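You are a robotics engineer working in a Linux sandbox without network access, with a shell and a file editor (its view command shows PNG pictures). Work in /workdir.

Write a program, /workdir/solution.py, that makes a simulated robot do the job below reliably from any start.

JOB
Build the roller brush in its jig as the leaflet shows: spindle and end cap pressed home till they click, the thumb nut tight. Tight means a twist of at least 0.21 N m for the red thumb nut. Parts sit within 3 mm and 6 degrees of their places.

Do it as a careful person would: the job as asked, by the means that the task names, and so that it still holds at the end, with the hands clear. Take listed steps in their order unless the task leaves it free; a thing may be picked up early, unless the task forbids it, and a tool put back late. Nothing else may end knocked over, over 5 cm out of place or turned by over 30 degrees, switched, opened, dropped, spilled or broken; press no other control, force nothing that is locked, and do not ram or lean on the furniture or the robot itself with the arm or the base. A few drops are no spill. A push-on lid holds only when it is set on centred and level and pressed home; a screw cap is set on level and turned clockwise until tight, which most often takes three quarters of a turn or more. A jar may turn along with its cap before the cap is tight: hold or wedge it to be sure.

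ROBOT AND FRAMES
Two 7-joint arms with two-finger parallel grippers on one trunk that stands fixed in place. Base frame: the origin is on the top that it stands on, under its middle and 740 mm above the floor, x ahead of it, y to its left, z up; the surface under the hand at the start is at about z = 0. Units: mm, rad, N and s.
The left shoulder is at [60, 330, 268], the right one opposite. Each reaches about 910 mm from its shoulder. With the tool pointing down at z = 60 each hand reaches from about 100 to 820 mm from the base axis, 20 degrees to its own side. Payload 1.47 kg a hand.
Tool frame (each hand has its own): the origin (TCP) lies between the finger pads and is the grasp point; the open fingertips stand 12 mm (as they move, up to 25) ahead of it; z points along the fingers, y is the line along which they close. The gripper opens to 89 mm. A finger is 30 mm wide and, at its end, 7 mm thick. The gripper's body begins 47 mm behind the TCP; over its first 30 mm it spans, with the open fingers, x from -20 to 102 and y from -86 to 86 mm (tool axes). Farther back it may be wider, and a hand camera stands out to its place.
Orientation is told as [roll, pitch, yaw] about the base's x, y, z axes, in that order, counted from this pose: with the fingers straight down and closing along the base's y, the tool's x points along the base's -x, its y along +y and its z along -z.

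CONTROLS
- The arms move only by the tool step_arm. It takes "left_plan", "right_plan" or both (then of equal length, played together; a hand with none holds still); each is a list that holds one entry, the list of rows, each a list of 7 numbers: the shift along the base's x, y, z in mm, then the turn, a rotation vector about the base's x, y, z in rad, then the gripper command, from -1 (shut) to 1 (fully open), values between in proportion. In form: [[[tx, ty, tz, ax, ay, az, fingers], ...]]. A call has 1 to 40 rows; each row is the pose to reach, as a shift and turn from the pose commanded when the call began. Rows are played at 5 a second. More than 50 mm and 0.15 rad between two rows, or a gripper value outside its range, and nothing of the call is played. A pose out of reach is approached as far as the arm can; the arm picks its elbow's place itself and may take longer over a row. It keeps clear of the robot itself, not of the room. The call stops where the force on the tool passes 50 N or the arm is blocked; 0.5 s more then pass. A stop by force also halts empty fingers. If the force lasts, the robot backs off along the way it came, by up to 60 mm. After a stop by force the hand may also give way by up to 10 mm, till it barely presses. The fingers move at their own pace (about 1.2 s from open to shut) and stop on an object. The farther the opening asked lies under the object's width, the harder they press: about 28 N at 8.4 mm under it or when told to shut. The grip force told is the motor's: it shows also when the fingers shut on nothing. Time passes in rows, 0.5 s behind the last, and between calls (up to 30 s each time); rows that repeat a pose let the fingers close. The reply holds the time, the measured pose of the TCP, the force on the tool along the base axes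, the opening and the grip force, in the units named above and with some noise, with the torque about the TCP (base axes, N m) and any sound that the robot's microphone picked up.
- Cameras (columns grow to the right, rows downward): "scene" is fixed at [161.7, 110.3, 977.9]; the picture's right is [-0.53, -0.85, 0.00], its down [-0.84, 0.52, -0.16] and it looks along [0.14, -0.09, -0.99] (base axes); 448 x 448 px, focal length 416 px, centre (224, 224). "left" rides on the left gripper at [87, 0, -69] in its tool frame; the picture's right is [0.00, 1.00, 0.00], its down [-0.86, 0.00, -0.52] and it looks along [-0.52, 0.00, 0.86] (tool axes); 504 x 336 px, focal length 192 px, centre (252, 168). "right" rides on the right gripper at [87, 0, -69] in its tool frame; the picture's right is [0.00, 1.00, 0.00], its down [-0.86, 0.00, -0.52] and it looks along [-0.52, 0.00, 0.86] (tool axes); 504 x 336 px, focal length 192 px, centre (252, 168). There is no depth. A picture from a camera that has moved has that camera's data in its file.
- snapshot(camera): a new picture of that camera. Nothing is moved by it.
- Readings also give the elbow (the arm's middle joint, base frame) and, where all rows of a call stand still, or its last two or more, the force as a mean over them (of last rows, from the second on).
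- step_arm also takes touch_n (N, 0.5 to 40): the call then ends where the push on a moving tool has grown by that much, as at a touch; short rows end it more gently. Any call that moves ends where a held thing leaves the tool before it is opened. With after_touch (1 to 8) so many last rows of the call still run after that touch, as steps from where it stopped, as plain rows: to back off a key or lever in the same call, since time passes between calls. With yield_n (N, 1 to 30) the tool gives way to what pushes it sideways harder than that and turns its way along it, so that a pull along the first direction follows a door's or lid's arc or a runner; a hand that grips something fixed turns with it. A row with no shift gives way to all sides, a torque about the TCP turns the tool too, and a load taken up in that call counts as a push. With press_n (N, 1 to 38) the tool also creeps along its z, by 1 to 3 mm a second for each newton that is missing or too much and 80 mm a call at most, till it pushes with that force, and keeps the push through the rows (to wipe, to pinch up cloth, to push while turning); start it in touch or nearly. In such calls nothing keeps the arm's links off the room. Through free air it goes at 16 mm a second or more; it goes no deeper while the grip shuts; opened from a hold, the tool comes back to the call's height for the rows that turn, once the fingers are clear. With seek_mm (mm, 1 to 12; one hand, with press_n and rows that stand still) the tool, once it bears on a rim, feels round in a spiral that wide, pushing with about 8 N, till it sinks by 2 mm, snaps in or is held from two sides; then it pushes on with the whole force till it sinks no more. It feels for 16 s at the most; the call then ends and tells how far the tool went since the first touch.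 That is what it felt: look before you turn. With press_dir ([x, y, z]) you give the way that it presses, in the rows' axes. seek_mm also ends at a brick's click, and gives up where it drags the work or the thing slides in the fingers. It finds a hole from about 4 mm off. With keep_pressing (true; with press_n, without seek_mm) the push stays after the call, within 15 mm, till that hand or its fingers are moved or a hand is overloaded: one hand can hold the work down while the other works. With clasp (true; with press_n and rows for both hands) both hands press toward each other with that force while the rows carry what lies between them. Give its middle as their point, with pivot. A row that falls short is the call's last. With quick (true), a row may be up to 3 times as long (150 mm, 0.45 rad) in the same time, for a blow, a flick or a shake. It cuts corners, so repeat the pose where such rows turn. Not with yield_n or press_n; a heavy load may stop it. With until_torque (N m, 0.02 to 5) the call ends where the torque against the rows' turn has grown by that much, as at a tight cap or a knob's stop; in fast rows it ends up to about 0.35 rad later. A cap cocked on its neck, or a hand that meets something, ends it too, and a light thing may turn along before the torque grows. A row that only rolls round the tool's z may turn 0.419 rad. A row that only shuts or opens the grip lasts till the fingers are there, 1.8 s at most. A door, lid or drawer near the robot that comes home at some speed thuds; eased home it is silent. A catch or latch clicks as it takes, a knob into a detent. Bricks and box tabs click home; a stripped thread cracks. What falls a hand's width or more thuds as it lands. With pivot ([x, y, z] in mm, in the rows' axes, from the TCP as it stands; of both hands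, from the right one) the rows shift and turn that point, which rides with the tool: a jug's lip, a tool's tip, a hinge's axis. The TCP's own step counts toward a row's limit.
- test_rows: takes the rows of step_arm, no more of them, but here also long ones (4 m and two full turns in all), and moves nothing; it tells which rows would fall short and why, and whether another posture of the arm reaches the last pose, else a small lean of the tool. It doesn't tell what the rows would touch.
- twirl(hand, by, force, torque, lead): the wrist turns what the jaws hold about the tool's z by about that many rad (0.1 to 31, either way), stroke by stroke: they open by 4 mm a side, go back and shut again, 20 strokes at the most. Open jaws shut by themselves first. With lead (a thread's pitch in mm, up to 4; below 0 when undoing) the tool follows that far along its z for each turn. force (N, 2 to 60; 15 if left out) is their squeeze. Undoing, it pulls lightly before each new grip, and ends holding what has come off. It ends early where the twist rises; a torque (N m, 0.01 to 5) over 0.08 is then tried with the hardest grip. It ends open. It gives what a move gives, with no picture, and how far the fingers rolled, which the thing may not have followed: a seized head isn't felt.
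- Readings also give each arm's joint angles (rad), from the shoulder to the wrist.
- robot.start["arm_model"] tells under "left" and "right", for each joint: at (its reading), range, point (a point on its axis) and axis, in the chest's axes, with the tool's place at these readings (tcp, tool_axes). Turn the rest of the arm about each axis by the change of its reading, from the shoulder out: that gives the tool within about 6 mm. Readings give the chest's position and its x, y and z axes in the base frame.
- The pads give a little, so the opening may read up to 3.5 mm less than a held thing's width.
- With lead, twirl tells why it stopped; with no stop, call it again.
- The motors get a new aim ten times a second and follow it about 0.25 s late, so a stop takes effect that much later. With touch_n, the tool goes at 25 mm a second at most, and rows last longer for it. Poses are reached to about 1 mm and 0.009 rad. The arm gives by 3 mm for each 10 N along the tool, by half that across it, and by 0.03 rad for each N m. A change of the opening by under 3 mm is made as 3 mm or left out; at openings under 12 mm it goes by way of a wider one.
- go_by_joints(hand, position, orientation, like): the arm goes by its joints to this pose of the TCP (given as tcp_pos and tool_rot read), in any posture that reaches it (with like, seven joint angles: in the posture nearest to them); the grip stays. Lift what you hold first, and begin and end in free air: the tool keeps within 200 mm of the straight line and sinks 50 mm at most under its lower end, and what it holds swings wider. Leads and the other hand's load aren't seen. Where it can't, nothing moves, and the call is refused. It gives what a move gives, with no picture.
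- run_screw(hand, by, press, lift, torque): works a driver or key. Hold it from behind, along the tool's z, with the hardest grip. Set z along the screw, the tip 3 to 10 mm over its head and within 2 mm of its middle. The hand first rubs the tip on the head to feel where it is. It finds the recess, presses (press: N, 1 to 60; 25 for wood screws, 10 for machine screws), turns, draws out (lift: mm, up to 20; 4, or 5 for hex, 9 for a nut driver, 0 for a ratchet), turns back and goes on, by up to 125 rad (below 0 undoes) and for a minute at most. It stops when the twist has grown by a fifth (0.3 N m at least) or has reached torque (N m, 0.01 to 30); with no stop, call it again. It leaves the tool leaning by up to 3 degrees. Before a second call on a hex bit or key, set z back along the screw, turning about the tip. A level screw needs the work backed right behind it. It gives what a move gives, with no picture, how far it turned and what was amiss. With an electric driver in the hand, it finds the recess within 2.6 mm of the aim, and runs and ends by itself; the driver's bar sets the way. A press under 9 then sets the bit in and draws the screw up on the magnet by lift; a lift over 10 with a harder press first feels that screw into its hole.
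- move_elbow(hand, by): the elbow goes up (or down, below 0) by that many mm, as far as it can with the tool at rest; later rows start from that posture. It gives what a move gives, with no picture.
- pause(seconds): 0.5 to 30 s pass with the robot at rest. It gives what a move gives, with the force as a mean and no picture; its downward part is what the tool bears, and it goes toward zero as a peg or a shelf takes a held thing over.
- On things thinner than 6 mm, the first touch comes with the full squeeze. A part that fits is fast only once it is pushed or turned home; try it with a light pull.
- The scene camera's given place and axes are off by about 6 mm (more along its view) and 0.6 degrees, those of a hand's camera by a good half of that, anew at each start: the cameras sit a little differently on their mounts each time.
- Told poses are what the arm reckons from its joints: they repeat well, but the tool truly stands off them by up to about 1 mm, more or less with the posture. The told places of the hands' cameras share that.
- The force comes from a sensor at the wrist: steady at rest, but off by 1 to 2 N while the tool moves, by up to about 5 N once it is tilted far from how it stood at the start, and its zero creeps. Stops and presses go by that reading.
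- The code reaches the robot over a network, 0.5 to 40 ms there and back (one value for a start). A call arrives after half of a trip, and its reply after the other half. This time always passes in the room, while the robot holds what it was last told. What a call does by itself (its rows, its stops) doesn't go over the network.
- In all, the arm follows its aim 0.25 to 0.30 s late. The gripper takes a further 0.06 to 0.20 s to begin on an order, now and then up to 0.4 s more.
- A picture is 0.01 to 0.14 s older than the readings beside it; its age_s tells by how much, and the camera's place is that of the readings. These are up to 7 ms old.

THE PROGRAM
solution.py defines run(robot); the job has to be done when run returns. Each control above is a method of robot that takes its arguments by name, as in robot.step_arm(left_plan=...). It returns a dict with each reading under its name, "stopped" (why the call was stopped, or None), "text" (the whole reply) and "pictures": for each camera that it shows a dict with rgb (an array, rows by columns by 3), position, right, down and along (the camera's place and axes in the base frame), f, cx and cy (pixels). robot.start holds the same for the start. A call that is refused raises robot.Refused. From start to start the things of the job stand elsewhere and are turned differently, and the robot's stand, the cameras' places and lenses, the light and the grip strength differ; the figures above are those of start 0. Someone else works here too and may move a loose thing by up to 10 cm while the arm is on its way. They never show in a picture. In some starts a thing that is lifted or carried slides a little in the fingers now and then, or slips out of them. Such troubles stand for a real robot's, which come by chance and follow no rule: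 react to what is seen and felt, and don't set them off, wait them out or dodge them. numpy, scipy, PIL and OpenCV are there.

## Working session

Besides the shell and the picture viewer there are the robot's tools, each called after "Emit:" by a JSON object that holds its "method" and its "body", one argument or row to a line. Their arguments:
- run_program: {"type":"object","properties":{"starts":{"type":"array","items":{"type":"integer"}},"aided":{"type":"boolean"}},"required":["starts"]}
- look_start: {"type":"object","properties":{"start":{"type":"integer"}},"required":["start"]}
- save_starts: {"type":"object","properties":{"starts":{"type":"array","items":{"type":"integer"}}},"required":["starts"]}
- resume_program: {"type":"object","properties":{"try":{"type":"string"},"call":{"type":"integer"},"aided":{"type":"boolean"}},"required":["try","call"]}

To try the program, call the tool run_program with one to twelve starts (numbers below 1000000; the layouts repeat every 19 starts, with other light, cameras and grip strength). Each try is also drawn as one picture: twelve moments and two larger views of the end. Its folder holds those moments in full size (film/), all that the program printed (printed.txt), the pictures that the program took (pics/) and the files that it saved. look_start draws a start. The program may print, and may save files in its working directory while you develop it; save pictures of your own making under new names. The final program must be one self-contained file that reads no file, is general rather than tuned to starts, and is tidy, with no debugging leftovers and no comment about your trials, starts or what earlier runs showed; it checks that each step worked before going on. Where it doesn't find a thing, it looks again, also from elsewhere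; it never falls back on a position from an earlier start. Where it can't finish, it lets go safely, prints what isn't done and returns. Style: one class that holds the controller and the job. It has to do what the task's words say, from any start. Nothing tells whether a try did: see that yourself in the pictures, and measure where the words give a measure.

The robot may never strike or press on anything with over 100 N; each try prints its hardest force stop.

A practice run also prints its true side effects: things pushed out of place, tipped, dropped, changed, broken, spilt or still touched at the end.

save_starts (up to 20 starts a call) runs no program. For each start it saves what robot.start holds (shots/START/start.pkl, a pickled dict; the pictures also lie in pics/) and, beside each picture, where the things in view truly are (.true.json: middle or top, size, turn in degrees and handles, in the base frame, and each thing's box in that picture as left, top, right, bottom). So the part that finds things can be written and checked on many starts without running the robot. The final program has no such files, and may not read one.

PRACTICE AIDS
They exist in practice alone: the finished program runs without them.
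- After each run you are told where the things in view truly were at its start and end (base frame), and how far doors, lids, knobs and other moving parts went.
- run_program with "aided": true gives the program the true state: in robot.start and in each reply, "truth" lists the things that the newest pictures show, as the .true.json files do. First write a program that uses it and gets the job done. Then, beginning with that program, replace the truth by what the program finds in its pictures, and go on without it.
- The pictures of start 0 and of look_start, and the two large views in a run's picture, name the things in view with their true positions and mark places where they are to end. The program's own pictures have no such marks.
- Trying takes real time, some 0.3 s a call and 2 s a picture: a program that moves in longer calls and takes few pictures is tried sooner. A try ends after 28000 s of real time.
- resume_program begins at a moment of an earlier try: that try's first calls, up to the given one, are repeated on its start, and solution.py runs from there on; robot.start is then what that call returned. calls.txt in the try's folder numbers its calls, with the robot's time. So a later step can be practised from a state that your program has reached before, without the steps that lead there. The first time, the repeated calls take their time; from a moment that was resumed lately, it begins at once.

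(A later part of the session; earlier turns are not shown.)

```bash
cd /workdir && wc -l core.py && sed -n 1,520p core.py
```

```text
1006 core.py
"""Builds the roller brush in its jig, guided by the hand cameras and the wrist force sensors.

Lengths are in mm and angles in rad. A pose is [x, y, z, yaw, lean]: the tool points down, leans
about the line along which its fingers close, and is turned about the vertical.
"""
import itertools
import math
from collections import namedtuple

import cv2
import numpy as np
from scipy import ndimage
from scipy.optimize import least_squares
from scipy.spatial.transform import Rotation

Kind = namedtuple("Kind", "radius height bore sides tips tint spread light")
# bore, sides: inradius and number of sides of the hole (0: round); tips: height of the fingertips
# over the underside in a grip; tint, spread, light: colour and brightness against the table top.
KINDS = {
    "disc": Kind(27, 8, 7.3, 0, 2, (-.03, .075), .05, (-.2, .6)),
    "green": Kind(26, 20, 6.25, 6, 4, (-.75, -.47), .3, (-2, 0)),
    "blue": Kind(26, 20, 6.25, 6, 4, (-.55, .58), .3, (-2, 0)),
    "orange": Kind(26, 20, 6.25, 6, 4, (.56, -.69), .35, (-2, 0)),
    "spacer": Kind(15, 10, 7.3, 0, 2, (-.05, .1), .08, (-1.2, -.15)),
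    "nut": Kind(14, 12, 4.2, 0, 3, (.62, -.13), .25, (-2, .3)),
    "bearing": Kind(11, 7, 4, 0, 1, (-.02, .06), .13, (-2.5, 1.5)),
    "cap": Kind(16, 19, 0, 0, 4, (-.04, .11), .1, (-2.5, -.7)),
    "spindle": Kind(6, 212, 0, 0, 147, (-.02, .06), .13, (-2.5, 1.5)),
    "jig": Kind(38, 30, 6.2, 6, 0, (-.03, .1), .075, (-.8, 1.5)),
    "block": Kind(35, 26, 0, 0, 0, (.24, -.24), .14, (-1.6, .1)),
}
STACK = ["disc", "green", "spacer", "blue", "spacer", "orange", "spacer", "blue", "spacer", "green", "disc"]
ORDER = ["spindle"] + STACK + ["nut", "bearing", "cap"]
OBLONG = {"jig": [(38, 38), (12, 59)], "block": [(60, 35)]}  # half sides of their rectangles
# Place along the block, height of the underside, and radius and height of the steel rim that shows.
IN_BLOCK = {"spindle": (25, 6, 12, 31), "bearing": (-35, 36, 11, 43)}
SPINDLE_FOOT, COLLAR_TOP, THREAD_TOP, CAP_SEAT, SPINDLE_TOP = 8, 35, 200, 205, 220  # heights in the jig
NUT_PITCH, NUT_TORQUE = 1.25, .3
PALM_CLEAR = 181  # the lowest that the TCP can go on the spindle's axis

SIDE = {"left": 1, "right": -1}
SHOULDER = {hand: np.array([60., 330. * side]) for hand, side in SIDE.items()}
PARK = {hand: np.array([330, 500 * side, 340, 1.2 * side, 0]) for hand, side in SIDE.items()}
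SURVEY = {"left": [(290, 500, 1., .45), (450, 450, .8, .35), (470, 190, .2, .35), (280, 170, 0, .45)],
          "right": [(280, -310, -.4, .45), (450, -290, -.4, .35), (460, -60, 0, .35), (290, -60, 0, .45)]}
TRAVEL_Z = 290
LEANS = (0, -.36, -.55, .45, .8)
OPEN = 89.
FORCE_LIMIT = 50
TAU = 2 * math.pi


class Setback(Exception):
    """A step went wrong in a way that another attempt may mend."""


def attitude(yaw, lean=0., roll=0.):
    """The tool's axes, as columns, in the base frame."""
    return Rotation.from_euler("xyz", [roll, lean, yaw]).as_matrix() @ np.diag([-1., 1, -1])


def wrap(angle, period=TAU):
    return (angle + period / 2) % period - period / 2


def heading(angle):
    return np.array([np.cos(angle), np.sin(angle)])


def tip_length(gap):
    """How far the fingertips stand ahead of the TCP at this opening."""
    return float(np.interp(gap, [0, 12, 30, 40, 54, 70, 89], [24.3, 25.1, 24.9, 24.2, 22.1, 18.6, 12]))


class BrushBuilder:
    def __init__(self, robot):
        self.robot = robot
        self.now = dict(robot.start)
        self.gap = dict.fromkeys(SIDE, OPEN)
        self.active = None
        self.holding = None  # name of the part in the active hand
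        self.clicked = False
        self.held = None  # the middle of its underside, in the tool's axes
        self.taken_at = None  # the pose in which it was gripped
        self.mount = {hand: np.zeros(6) for hand in SIDE}  # each camera's error, in its tool's axes
        self.table_tint = {}
        self.jig = None
        self.socket = {}  # the jig's socket [x, y, yaw of a flat] as each arm reckons it
        self.block = None
        self.loose = []  # (name, xy) of the parts on the table
        self.mirages = []  # places where a closer look showed no part
        self.clutter = np.zeros((0, 3))
        self.todo = list(ORDER)
        self.stack_top = COLLAR_TOP
        self.surveys = 0

    def note(self, *words):
        pass

    # ---------------------------------------------------------------- motion

    def call(self, control, **arguments):
        reply = getattr(self.robot, control)(**arguments)
        self.now.update(reply)
        self.clicked |= "heard: snap" in reply["text"] or "heard: click" in reply["text"]
        return reply

    def tcp(self, hand):
        return np.array(self.now[hand + "_tcp_pos"], float)

    def axes(self, hand):
        return attitude(*self.now[hand + "_tool_rot"][::-1])

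    def pose(self, hand):
        """The hand's pose, its yaw counted on through the wrist's whole range."""
        _, lean, yaw = self.now[hand + "_tool_rot"]
        rough = self.yaw_at(hand, self.tcp(hand), self.now[hand + "_joint angles"][6] + math.pi)
        return np.r_[self.tcp(hand), rough + wrap(yaw - rough), lean]

    def width(self, hand):
        return self.now[hand + "_grip_width"]

    @staticmethod
    def polar(hand, xy):
        dx, dy = np.asarray(xy)[:2] - SHOULDER[hand]
        return np.array([math.hypot(dx, dy), math.atan2(dy, dx)])

    def yaw_at(self, hand, xy, turn):
        """The yaw at which the wrist's last joint stands `turn` (0 to 2 pi) from the start of its range."""
        return self.polar(hand, xy)[1] + SIDE[hand] * turn

    def turn_at(self, hand, xy, yaw):
        return SIDE[hand] * (yaw - self.polar(hand, xy)[1])

    def line(self, start, path, stride=45., swing=.14):
        """The poses along a path, in steps small enough for one row each."""
        poses = []
        for goal in np.array(path, float):
            change = goal - start
            steps = math.ceil(max(np.linalg.norm(change[:3]) / stride, np.linalg.norm(change[3:]) / swing, 1))
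            poses += [start + change * (i + 1) / steps for i in range(steps)]
            start = goal
        return poses

    def rows(self, hand, poses):
        """The shifts and turns that lead from the present pose to these, a turn counted on past half a circle."""
        place, axes, rows, last = self.tcp(hand), self.axes(hand), [], np.array([0., 0, 0, 1])
        for pose in poses:
            quat = Rotation.from_matrix(attitude(*pose[3:]) @ axes.T).as_quat()
            last = quat if quat @ last > 0 else -quat
            sine = np.linalg.norm(last[:3]) + 1e-12
            rows.append(np.r_[pose[:3] - place, last[:3] / sine * 2 * math.atan2(sine, last[3])])
        return rows

    def play(self, hand, rows, touch=None):
        """Plays rows of shifts and turns. With `touch` (N) a contact ends them, and True is returned."""
        plan = [[*map(float, row), 2 * self.gap[hand] / OPEN - 1] for row in rows]
        stopped = self.call("step_arm", **{hand + "_plan": [plan]}, **({"touch_n": touch} if touch and touch < FORCE_LIMIT else {}))["stopped"]
        if stopped:
            self.note("stopped", stopped[:130], self.tcp(hand), self.now[hand + "_ft_force"], self.now[hand + "_torque"])
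        self.check_hold(hand)
        if stopped and not (touch and "force" in stopped):
            raise Setback(f"the {hand} arm stopped: {stopped}")
        return bool(stopped)

    def check_hold(self, hand):
        if self.holding and self.width(hand) < self.gap[hand] + 3:
            lost, self.holding = self.holding, None
            raise Setback(f"the {lost} slipped out of the fingers")

    def go(self, hand, *path, hold=0):
        poses = self.line(self.pose(hand), path)
        poses += poses[-1:] * hold
        while poses:
            poses = self.line(self.pose(hand), poses)
            self.play(hand, self.rows(hand, poses[:40]))
            poses = poses[40:]
        error = np.abs(self.pose(hand) - path[-1])
        if error[:3].max() > 8 or error[3:].max() > .1:
            raise Setback(f"the {hand} arm fell short")

    def nudge(self, hand, x=0., y=0., z=0., turn=0., stride=45., hold=0, touch=None):
        """A straight move from where the hand was last sent."""
        change = np.array([x, y, z, 0, 0, turn])
        rows = self.line(np.zeros(6), [change], stride)
        return self.play(hand, rows + rows[-1:] * hold, touch)

    def aim(self, hand, within=.35):
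        """Brings the held part over the socket."""
        for _ in range(5):
            error = self.socket[hand][:2] - self.part(hand)[:2]
            self.note("aim", error.round(2))
            if np.linalg.norm(error) < within:
                return
            self.nudge(hand, *error)

    def route(self, hand, start, goal):
        """Up to the travel height, round the arm's own column to above the goal, and down."""
        start, goal = np.array(start, float), np.array(goal, float)
        ends = [np.r_[self.polar(hand, pose), max(pose[2], TRAVEL_Z), pose[3:]] for pose in (start, goal)]
        steps = math.ceil(max(np.linalg.norm((goal - start)[:2]) / 170, 1))
        arc = [np.r_[SHOULDER[hand] + p[0] * heading(p[1]), p[2:]] for p in np.linspace(*ends, steps + 1)]
        path = arc + [goal]
        return [b for a, b in zip([start] + path, path) if np.abs(b - a).max() > 1e-6] or [goal]

    def travel(self, hand, goal, hold=0):
        if self.active not in (None, hand):
            self.park(self.active)
        self.active = hand
        self.go(hand, *self.route(hand, self.pose(hand), goal), hold=hold)
        if goal[2] > SPINDLE_TOP and self.now[hand + "_elbow"][2] < 400:
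            self.call("move_elbow", hand=hand, by=300)
            self.note("elbow raised", hand, self.now[hand + "_elbow"], self.pose(hand).round(2))

    def park(self, hand):
        self.travel(hand, PARK[hand])
        self.active = None

    def unwind(self, hand):
        """Parks the arm with its elbow up and its wrist in the turn that yaw_at counts from."""
        side, pose = SIDE[hand], PARK[hand]
        posture = [-side * self.polar(hand, pose)[1], -.3, 0, 1.9, 0, 1.2, self.turn_at(hand, pose, pose[3]) - math.pi]
        self.call("go_by_joints", hand=hand, position=pose[:3].tolist(), orientation=[0, 0, float(pose[3])], like=posture)

    def reaches(self, hand, path):
        if self.active not in (None, hand):
            self.park(self.active)
        rows = [[*map(float, row), 1] for row in self.rows(hand, self.line(self.pose(hand), path, 250, 1.))]
        text = self.robot.test_rows(**{hand + "_plan": [rows]})["text"]
        if "every row is in reach" not in text:
            self.note("test", hand, np.round(path[-1], 2), text[-170:])
        return "every row is in reach" in text

    def grip(self, hand, gap):
        self.gap[hand] = min(max(gap, 0), OPEN)
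        self.nudge(hand)

    def seek(self, hand):
        """Feels round for the hole with a light push."""
        still = [[0] * 6 + [2 * self.gap[hand] / OPEN - 1]] * 3
        reply = self.call("step_arm", **{hand + "_plan": [still]}, press_n=8, seek_mm=4)
        self.note("seek", self.part(hand), reply["stopped"], self.clicked)
        self.check_hold(hand)

    def push_home(self, hand, name):
        """Pushes down slowly, at last up to the arm's force limit, till the part is heard to click."""
        for touch in (20, 38, FORCE_LIMIT, FORCE_LIMIT):
            if not self.clicked:
                self.nudge(hand, z=-32, stride=.8, touch=touch)
                self.note("push", touch, self.tcp(hand), self.clicked)
        if not self.clicked:
            raise Setback(f"the {name} didn't click")

    # ---------------------------------------------------------------- seeing

    def look(self, hand, tag=""):
        picture = self.call("snapshot", camera=hand)["pictures"][hand]
        colour = np.log(cv2.GaussianBlur(picture["rgb"].astype(np.float32), (0, 0), 1.) + 6)
        return dict(picture, hand=hand, tcp=self.tcp(hand), axes=self.axes(hand), gap=self.width(hand),
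                    light=colour.mean(2), tint=colour[..., [0, 2]] - colour[..., [1]])

    def camera(self, view, mount=None):
        """The camera's true place and axes (rows: right, down, along)."""
        mount = self.mount[view["hand"]] if mount is None else mount
        turn = Rotation.from_rotvec(view["axes"] @ mount[3:]).as_matrix()
        return view["position"] + view["axes"] @ mount[:3], np.array([view["right"], view["down"], view["along"]]) @ turn.T

    def project(self, view, points, mount=None):
        place, axes = self.camera(view, mount)
        seen = (np.asarray(points, float) - place) @ axes.T
        return seen[..., :2] * view["f"] / np.maximum(seen[..., 2:], 1e-3) + [view["cx"], view["cy"]]

    def sample(self, view, image, x, y, z):
        """The image's values where it shows these points."""
        pixels = (self.project(view, np.stack(np.broadcast_arrays(x, y, z), -1)) - .5).clip(-9, 999).astype(np.float32)
        return cv2.remap(image.astype(np.float32), pixels[..., 0], pixels[..., 1], cv2.INTER_LINEAR)

    @staticmethod
    def commonest_tint(views):
        tints = np.concatenate([view["tint"][:185:2, 100:400:2].reshape(-1, 2) for view in views])
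        counts, reds, blues = np.histogram2d(*tints.T, bins=100, range=[[-.5, .5]] * 2)
        i, j = np.unravel_index(ndimage.gaussian_filter(counts, 1).argmax(), counts.shape)
        tint = np.array([reds[i], blues[j]])
        for _ in range(4):
            tint = tints[np.linalg.norm(tints - tint, axis=1) < .025].mean(0)
        return tint

    def study(self, view):
        """Marks the bare table top, and counts tint and brightness from it."""
        tint = view["tint"] - self.table_tint[view["hand"]]
        row, column = np.indices(view["light"].shape)
        clear = (row < 185) | ((row < 295) & (abs(column - view["cx"]) < .7 * view["gap"]))  # not the hand itself
        bare = (np.linalg.norm(cv2.blur(tint, (3, 3)), axis=2) < .03) & clear
        bare = cv2.morphologyEx(bare.astype(np.float32), cv2.MORPH_OPEN, np.ones((3, 3)))
        usual = (view["light"] * bare).sum() / (bare.sum() + 1)
        table = (cv2.blur(view["light"] * bare, (61, 61)) + .02 * usual) / (cv2.blur(bare, (61, 61)) + .02)
        light = view["light"] - table
        return dict(view, light=light, tint=tint, clear=clear, bare=(bare > 0) & (light > -.7))

    @staticmethod
    def coloured(view, name):
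        kind = KINDS[name]
        return ((np.linalg.norm(view["tint"] - kind.tint, axis=2) < kind.spread) & view["clear"] & ~view["bare"]
                & (view["light"] > kind.light[0]) & (view["light"] < kind.light[1]))

    def spot(self, views, name, centre=(310, 120), span=(390, 640)):
        """Patches of a thing's colour and outline on the bare table, as (score, [x, y, yaw]), best first."""
        kind, cell = KINDS[name], 4. if name in OBLONG else 2.5
        x, y = np.meshgrid(*[np.arange(c - s, c + s, cell) for c, s in zip(centre, span)], indexing="ij")
        size = int((2 * kind.radius + 20) / cell)
        a, b = np.mgrid[-size:size + 1, -size:size + 1] * cell
        yaws, shapes = [0.], [np.hypot(a, b) - kind.radius]
        if name in OBLONG:
            yaws = np.radians(np.arange(0, 180, 10))
            shapes = [np.min([np.maximum(abs(a * c + b * s) - length, abs(b * c - a * s) - width)
                              for length, width in OBLONG[name]], axis=0) for c, s in map(heading, yaws)]

        def mean(image, region):
            return cv2.filter2D(image, -1, (region / region.sum()).astype(np.float32))

        scores = []
        for view in views:
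            own, bare, clear = (self.sample(view, image, x, y, 7 if name == "jig" else kind.height / 2)
                                for image in (self.coloured(view, name), view["bare"], view["clear"]))
            scores.append([])
            for shape in shapes:
                core, rim = (shape < -1.5) & (np.hypot(a, b) >= kind.bore), (shape > 5) & (shape < 17)
                alone = np.minimum(1, 2.2 * mean(bare, rim) / np.maximum(mean(clear, rim), .5))
                overhang = mean(own, rim) * (2 if name == "block" else 1)
                scores[-1].append(ndimage.gaussian_filter((mean(own, core) - overhang) * alone, 1))
        scores = np.sort(scores, axis=0)[-2:].mean(0)
        best = scores.max(0)
        peaks = np.argwhere((best == ndimage.maximum_filter(best, int(2.5 * kind.radius / cell))) & (best > .3))
        found = [(float(best[i, j]), np.array([x[i, j], y[i, j], yaws[scores[:, i, j].argmax()]])) for i, j in peaks]
        return sorted(found, key=lambda item: -item[0])

    @staticmethod
    def outline(radius, sides, yaw, count=48):
        """Points and outward normals of a circle, or of a hexagon with a flat facing `yaw`."""
        if sides:
            angles = np.repeat(yaw + np.arange(sides) * TAU / sides, count // sides)
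            along = np.tile(np.linspace(-.42, .42, count // sides), sides)[:, None]
        else:
            angles, along = np.arange(count) * TAU / count, 0
        normals = np.stack([np.cos(angles), np.sin(angles)], 1)
        return radius * (normals + along * normals[:, ::-1] * [-1, 1]), normals

    def fit(self, view, centre, radius, sides=0, search=8., image=None):
        """Fits a level outline near `centre` that is brighter outside, in the picture or in `image`.

        Returns its centre, the yaw of a flat, and how much of it shows as an edge (0 to 1).
        """
        cell, half = .25, 1.2 * radius + search + 1
        ticks = np.arange(-half, half, cell)
        image = view["rgb"].mean(2) if image is None else image
        grey = self.sample(view, image, centre[0] + ticks[:, None], centre[1] + ticks, centre[2])
        slopes = [np.tanh(4 / cell * ndimage.gaussian_filter(np.log(grey + 8), 2, order=order))
                  for order in ((1, 0), (0, 1))]
        size, best = int(1.2 * radius / cell) + 3, (-1e9,)
        for yaw in np.radians(np.arange(0, 60, 6) if sides else [0]):
            points, normals = self.outline(radius, sides, yaw, 96)
            cells = tuple(np.round(points / cell).astype(int).T + size)
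            total = 0
            for slope, part in zip(slopes, normals.T):
                pattern = np.zeros((2 * size + 1,) * 2, np.float32)
                np.add.at(pattern, cells, part / len(part))
                total = total + cv2.matchTemplate(slope, pattern, cv2.TM_CCORR)
            if total.max() > best[0]:
                best = total.max(), (np.array(np.unravel_index(total.argmax(), total.shape)) + size) * cell - half, yaw
        score, middle, yaw = best
        for reach in (1.5, 1.2, 1.):
            points, normals = self.outline(radius, sides, yaw)
            across = np.arange(-reach - .5, reach + .51, .1)
            probes = (middle + points)[:, None] + across[:, None] * normals[:, None]
            profiles = ndimage.map_coordinates(grey, np.moveaxis((probes + half) / cell, -1, 0), order=1)
            rise = np.maximum(ndimage.gaussian_filter1d(profiles, 2, axis=1, order=1), 0)[:, 5:-5]
            strength = rise.max(1)
            rise = np.maximum(rise - strength[:, None] / 2, 0)
            offsets = rise @ across[5:-5] / (rise.sum(1) + 1e-9)
            weights = trust = np.minimum(strength / (np.median(strength) + 1e-9), 1)
            model = np.column_stack([normals, np.ones(len(points)), (points * normals[:, ::-1]) @ [1, -1]])
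            for _ in range(4):
                step = np.linalg.lstsq(model * weights[:, None], offsets * weights, rcond=1e-6)[0]
                weights = trust / np.hypot(1, (offsets - model @ step) / .15)
            middle, radius, yaw = middle + step[:2], radius + step[2], yaw + step[3]
        self.note("fit", (centre[:2] + middle).round(2), "off", middle.round(2), "r %.2f yaw %.1f score %.2f res %.3f" % (radius, np.degrees(yaw) % 60, score, np.median(abs(offsets - model @ step))))
        return np.r_[centre[:2] + middle, centre[2]], yaw, score

    def finger_shift(self, views):
        """The camera's offset on its mount, from where the dark fingertips show against these backgrounds."""
        view, inner = views[0], OPEN / 2
        grey = cv2.GaussianBlur(np.max([each["rgb"].mean(2) for each in views], axis=0), (0, 0), 1.)
        edges = ([(x, inner, 10.6, -1) for x in range(-13, 15, 4)] + [(-14.3, inner, z, -1) for z in range(-11, 11, 3)]
                 + [(15.7, inner + 7, z, 1) for z in range(1, 11, 3)])
        x, y, z, outward = np.array([(x, side * y, z, side * out) for x, y, z, out in edges for side in (1, -1)]).T
        shift = np.zeros(3)
        for step in (1.2, .2):
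            shifts = shift + step * np.mgrid[-11:12, -11:12, -11:12].reshape(3, -1).T
            probes = [np.stack([x, y + away * outward, z], 1) - shifts[:, None] for away in (.7, -.7)]
            beside, on = (self.sample(view, grey, *(view["tcp"] + points @ view["axes"].T).T) for points in probes)
            shift = shifts[np.tanh(2 * (beside - on) / np.median(grey)).sum(0).argmax()]
        return shift

    def photograph_table(self):
        """Pictures of the whole table; each round is taken from other places."""
        nudge = np.array([(0, 0), (-45, 50), (15, -55), (-60, -30)][self.surveys % 4])
        self.surveys += 1
        views = []
        for hand in SIDE:
            taken = []
            self.grip(hand, OPEN)
            for x, y, yaw, lean in SURVEY[hand]:
                self.travel(hand, [*(nudge + (x, y)), 340, yaw, lean], hold=1)
                taken.append(self.look(hand, "survey"))
            if hand not in self.table_tint:
                self.table_tint[hand] = self.commonest_tint(taken)
                self.mount[hand][:3] = self.finger_shift(taken)
                self.note("fingers", hand, self.mount[hand])
            views += map(self.study, taken)
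        return views

    def rod_edges(self, views, xy):
        """How plainly the edges of a rod that stands at this place show."""
        across, heights, found = np.arange(-14., 15), np.arange(50., 200, 3)[:, None], [0.]
        for view in views:
            x, y = xy[:, None] + heading(math.atan2(*(xy - view["position"][:2])[::-1]) + TAU / 4)[:, None] * across
            seen = self.sample(view, view["clear"], x, y, heights).min(1) > .5
            slopes = np.tanh(20 * np.diff(self.sample(view, view["light"], x, y, heights)[seen]))
            found.append(abs(slopes.sum(0)).mean() / max(seen.sum(), 30))
        return sum(found) / len(views)

    def find_block(self, views, near=None):
        """Sets the block's place, with its yaw pointing at the spindle's end; tells whether it was seen."""
        spots = self.spot(views, "block") if near is None else self.spot(views, "block", near, (180, 180))
        found = self.likeliest([(score, place) for score, place in spots
                                if score > .5 and (near is None or math.dist(place[:2], near[:2]) < 115)])
        if not found:
            return False

        def belief(place):
            edges = self.rod_edges(views, place[:2] + IN_BLOCK["spindle"][0] * heading(place[2]))
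            before = 0 if self.block is None else math.cos(place[2] - self.block[2])
            return edges * ("spindle" in self.todo) + .02 * before

        self.block = max((found[0] + [0, 0, turn] for turn in (0, math.pi)), key=belief)
        return True

    def off_table(self, xy):
        """Whether this place is taken by the jig, the camera's pole or an arm's column."""
        along, across = (abs((xy[:2] - self.jig[:2]) @ heading(self.jig[2] + turn)) for turn in (0, TAU / 4))
        return (any(along < length + 4 and across < width + 4 for length, width in OBLONG["jig"])
                or math.hypot(*xy[:2]) < 55 or any(math.dist(xy[:2], column) < 66 for column in SHOULDER.values()))

    def likeliest(self, found):
        """The places of these (score, place), best first; one that failed a closer look counts for less."""
        def merit(item):
            return item[0] - .3 * any(math.dist(item[1][:2], xy) < 15 for xy in self.mirages)

        return [place for _, place in sorted(found, key=merit, reverse=True)]

    def candidates(self, views, name, least, *region):
        """Where these pictures show a part of this kind that isn't known yet, likeliest first."""
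        found = [(score, place[:2]) for score, place in self.spot(views, name, *region)
                 if score > least and not self.off_table(place) and all(math.dist(place[:2], xy) > 18 for _, xy in self.loose)]
        self.note("spots", name, [(round(s, 2), p.round().tolist()) for s, p in found[:5]])
        return self.likeliest(found)

    @staticmethod
    def open_table(view):
        """The wide stretches of bare table top; a small patch of its colour may be something white."""
        bare = view["bare"] & (cv2.blur(view["tint"][..., 1], (7, 7)) < .018)
        patches, _ = ndimage.label(ndimage.binary_opening(bare, np.ones((5, 5))))
        return (patches > 0) & (np.bincount(patches.ravel())[patches] > 500)

    def map_table(self, views):
        """Finds the block, the loose parts and whatever else stands tall on the table."""
        self.find_block(views)
        self.loose = []
        for name in ["green", "blue", "orange", "nut", "disc", "cap", "spacer"] + ["bearing"] * (self.todo[0] == "bearing"):
            found = self.candidates(views, name, .85 if name == "bearing" else .3)
            self.loose += [(name, xy) for xy in found[:self.todo.count(name)]]
        x, y = np.mgrid[-60:700:8., -520:760:8.]
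        hidden = (x > 60) | (abs(y) > 460)
        known = [(xy, 45) for _, xy in self.loose] + [(xy, 90) for xy in (*SHOULDER.values(), (0, 0), self.jig)]
        for centre, radius in known + [(self.block, 70)] * (self.block is not None):
            hidden &= np.hypot(x - centre[0], y - centre[1]) > radius
        open_table = [self.open_table(view) for view in views]
        heights = np.zeros(x.shape)
        for z, top in ((0, 0), (45, 0), (70, 100), (100, 130), (130, 165), (165, 210), (210, 265)):
            hidden &= ~np.any([self.sample(view, mask, x, y, z) > .5 for view, mask in zip(views, open_table)], axis=0)
            heights[ndimage.binary_opening(hidden, np.ones((3, 3)))] = top
        heights = ndimage.grey_closing(heights, 11)
        self.clutter = np.stack([x, y, heights], -1)[heights > 0]
        self.note("map", self.block, [(n, xy.round().tolist()) for n, xy in self.loose])

    def calibrate(self, hand):
        """Finds the camera's error and the socket's place together, from views all round the socket."""
        jig, sights = KINDS["jig"], []
        socket, shift = np.r_[self.jig[:2], jig.height], self.mount[hand][:3]

        def misfit(unknowns):
            errors = [self.project(view, unknowns[6:], unknowns[:6]) - pixel for view, pixel, _ in sights]
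            return np.r_[np.ravel(errors) / .2, (unknowns[:3] - shift) / 1.5, unknowns[3:6] / .008,
                         (unknowns[8] - jig.height) / .3]

        self.grip(hand, OPEN)
        for turn, stations in ((4.2, ((0, 100), (0, 25), (0, 200))), (2.6, ((0, 25),)),
                               (1.1, ((0, 200), (50, 100), (-50, 100), (0, 25)))):
            yaw = self.yaw_at(hand, socket, turn)
            above = np.r_[socket[:2], TRAVEL_Z, yaw, 0]
            if not self.reaches(hand, self.route(hand, self.pose(hand), above)):
                continue
            self.travel(hand, above)
            for aside, height in stations:
                pose = np.r_[socket[:2] + aside * heading(yaw + TAU / 4), jig.height + height, yaw, 0]
                if self.clearance(hand, pose, OPEN, self.obstacles(pose)) < 2:
                    continue
                self.go(hand, pose, hold=1)
                view = self.look(hand, "socket")
                centre, flat, score = self.fit(view, socket, jig.bore, 6, search=14 if len(sights) < 3 else 8)
```

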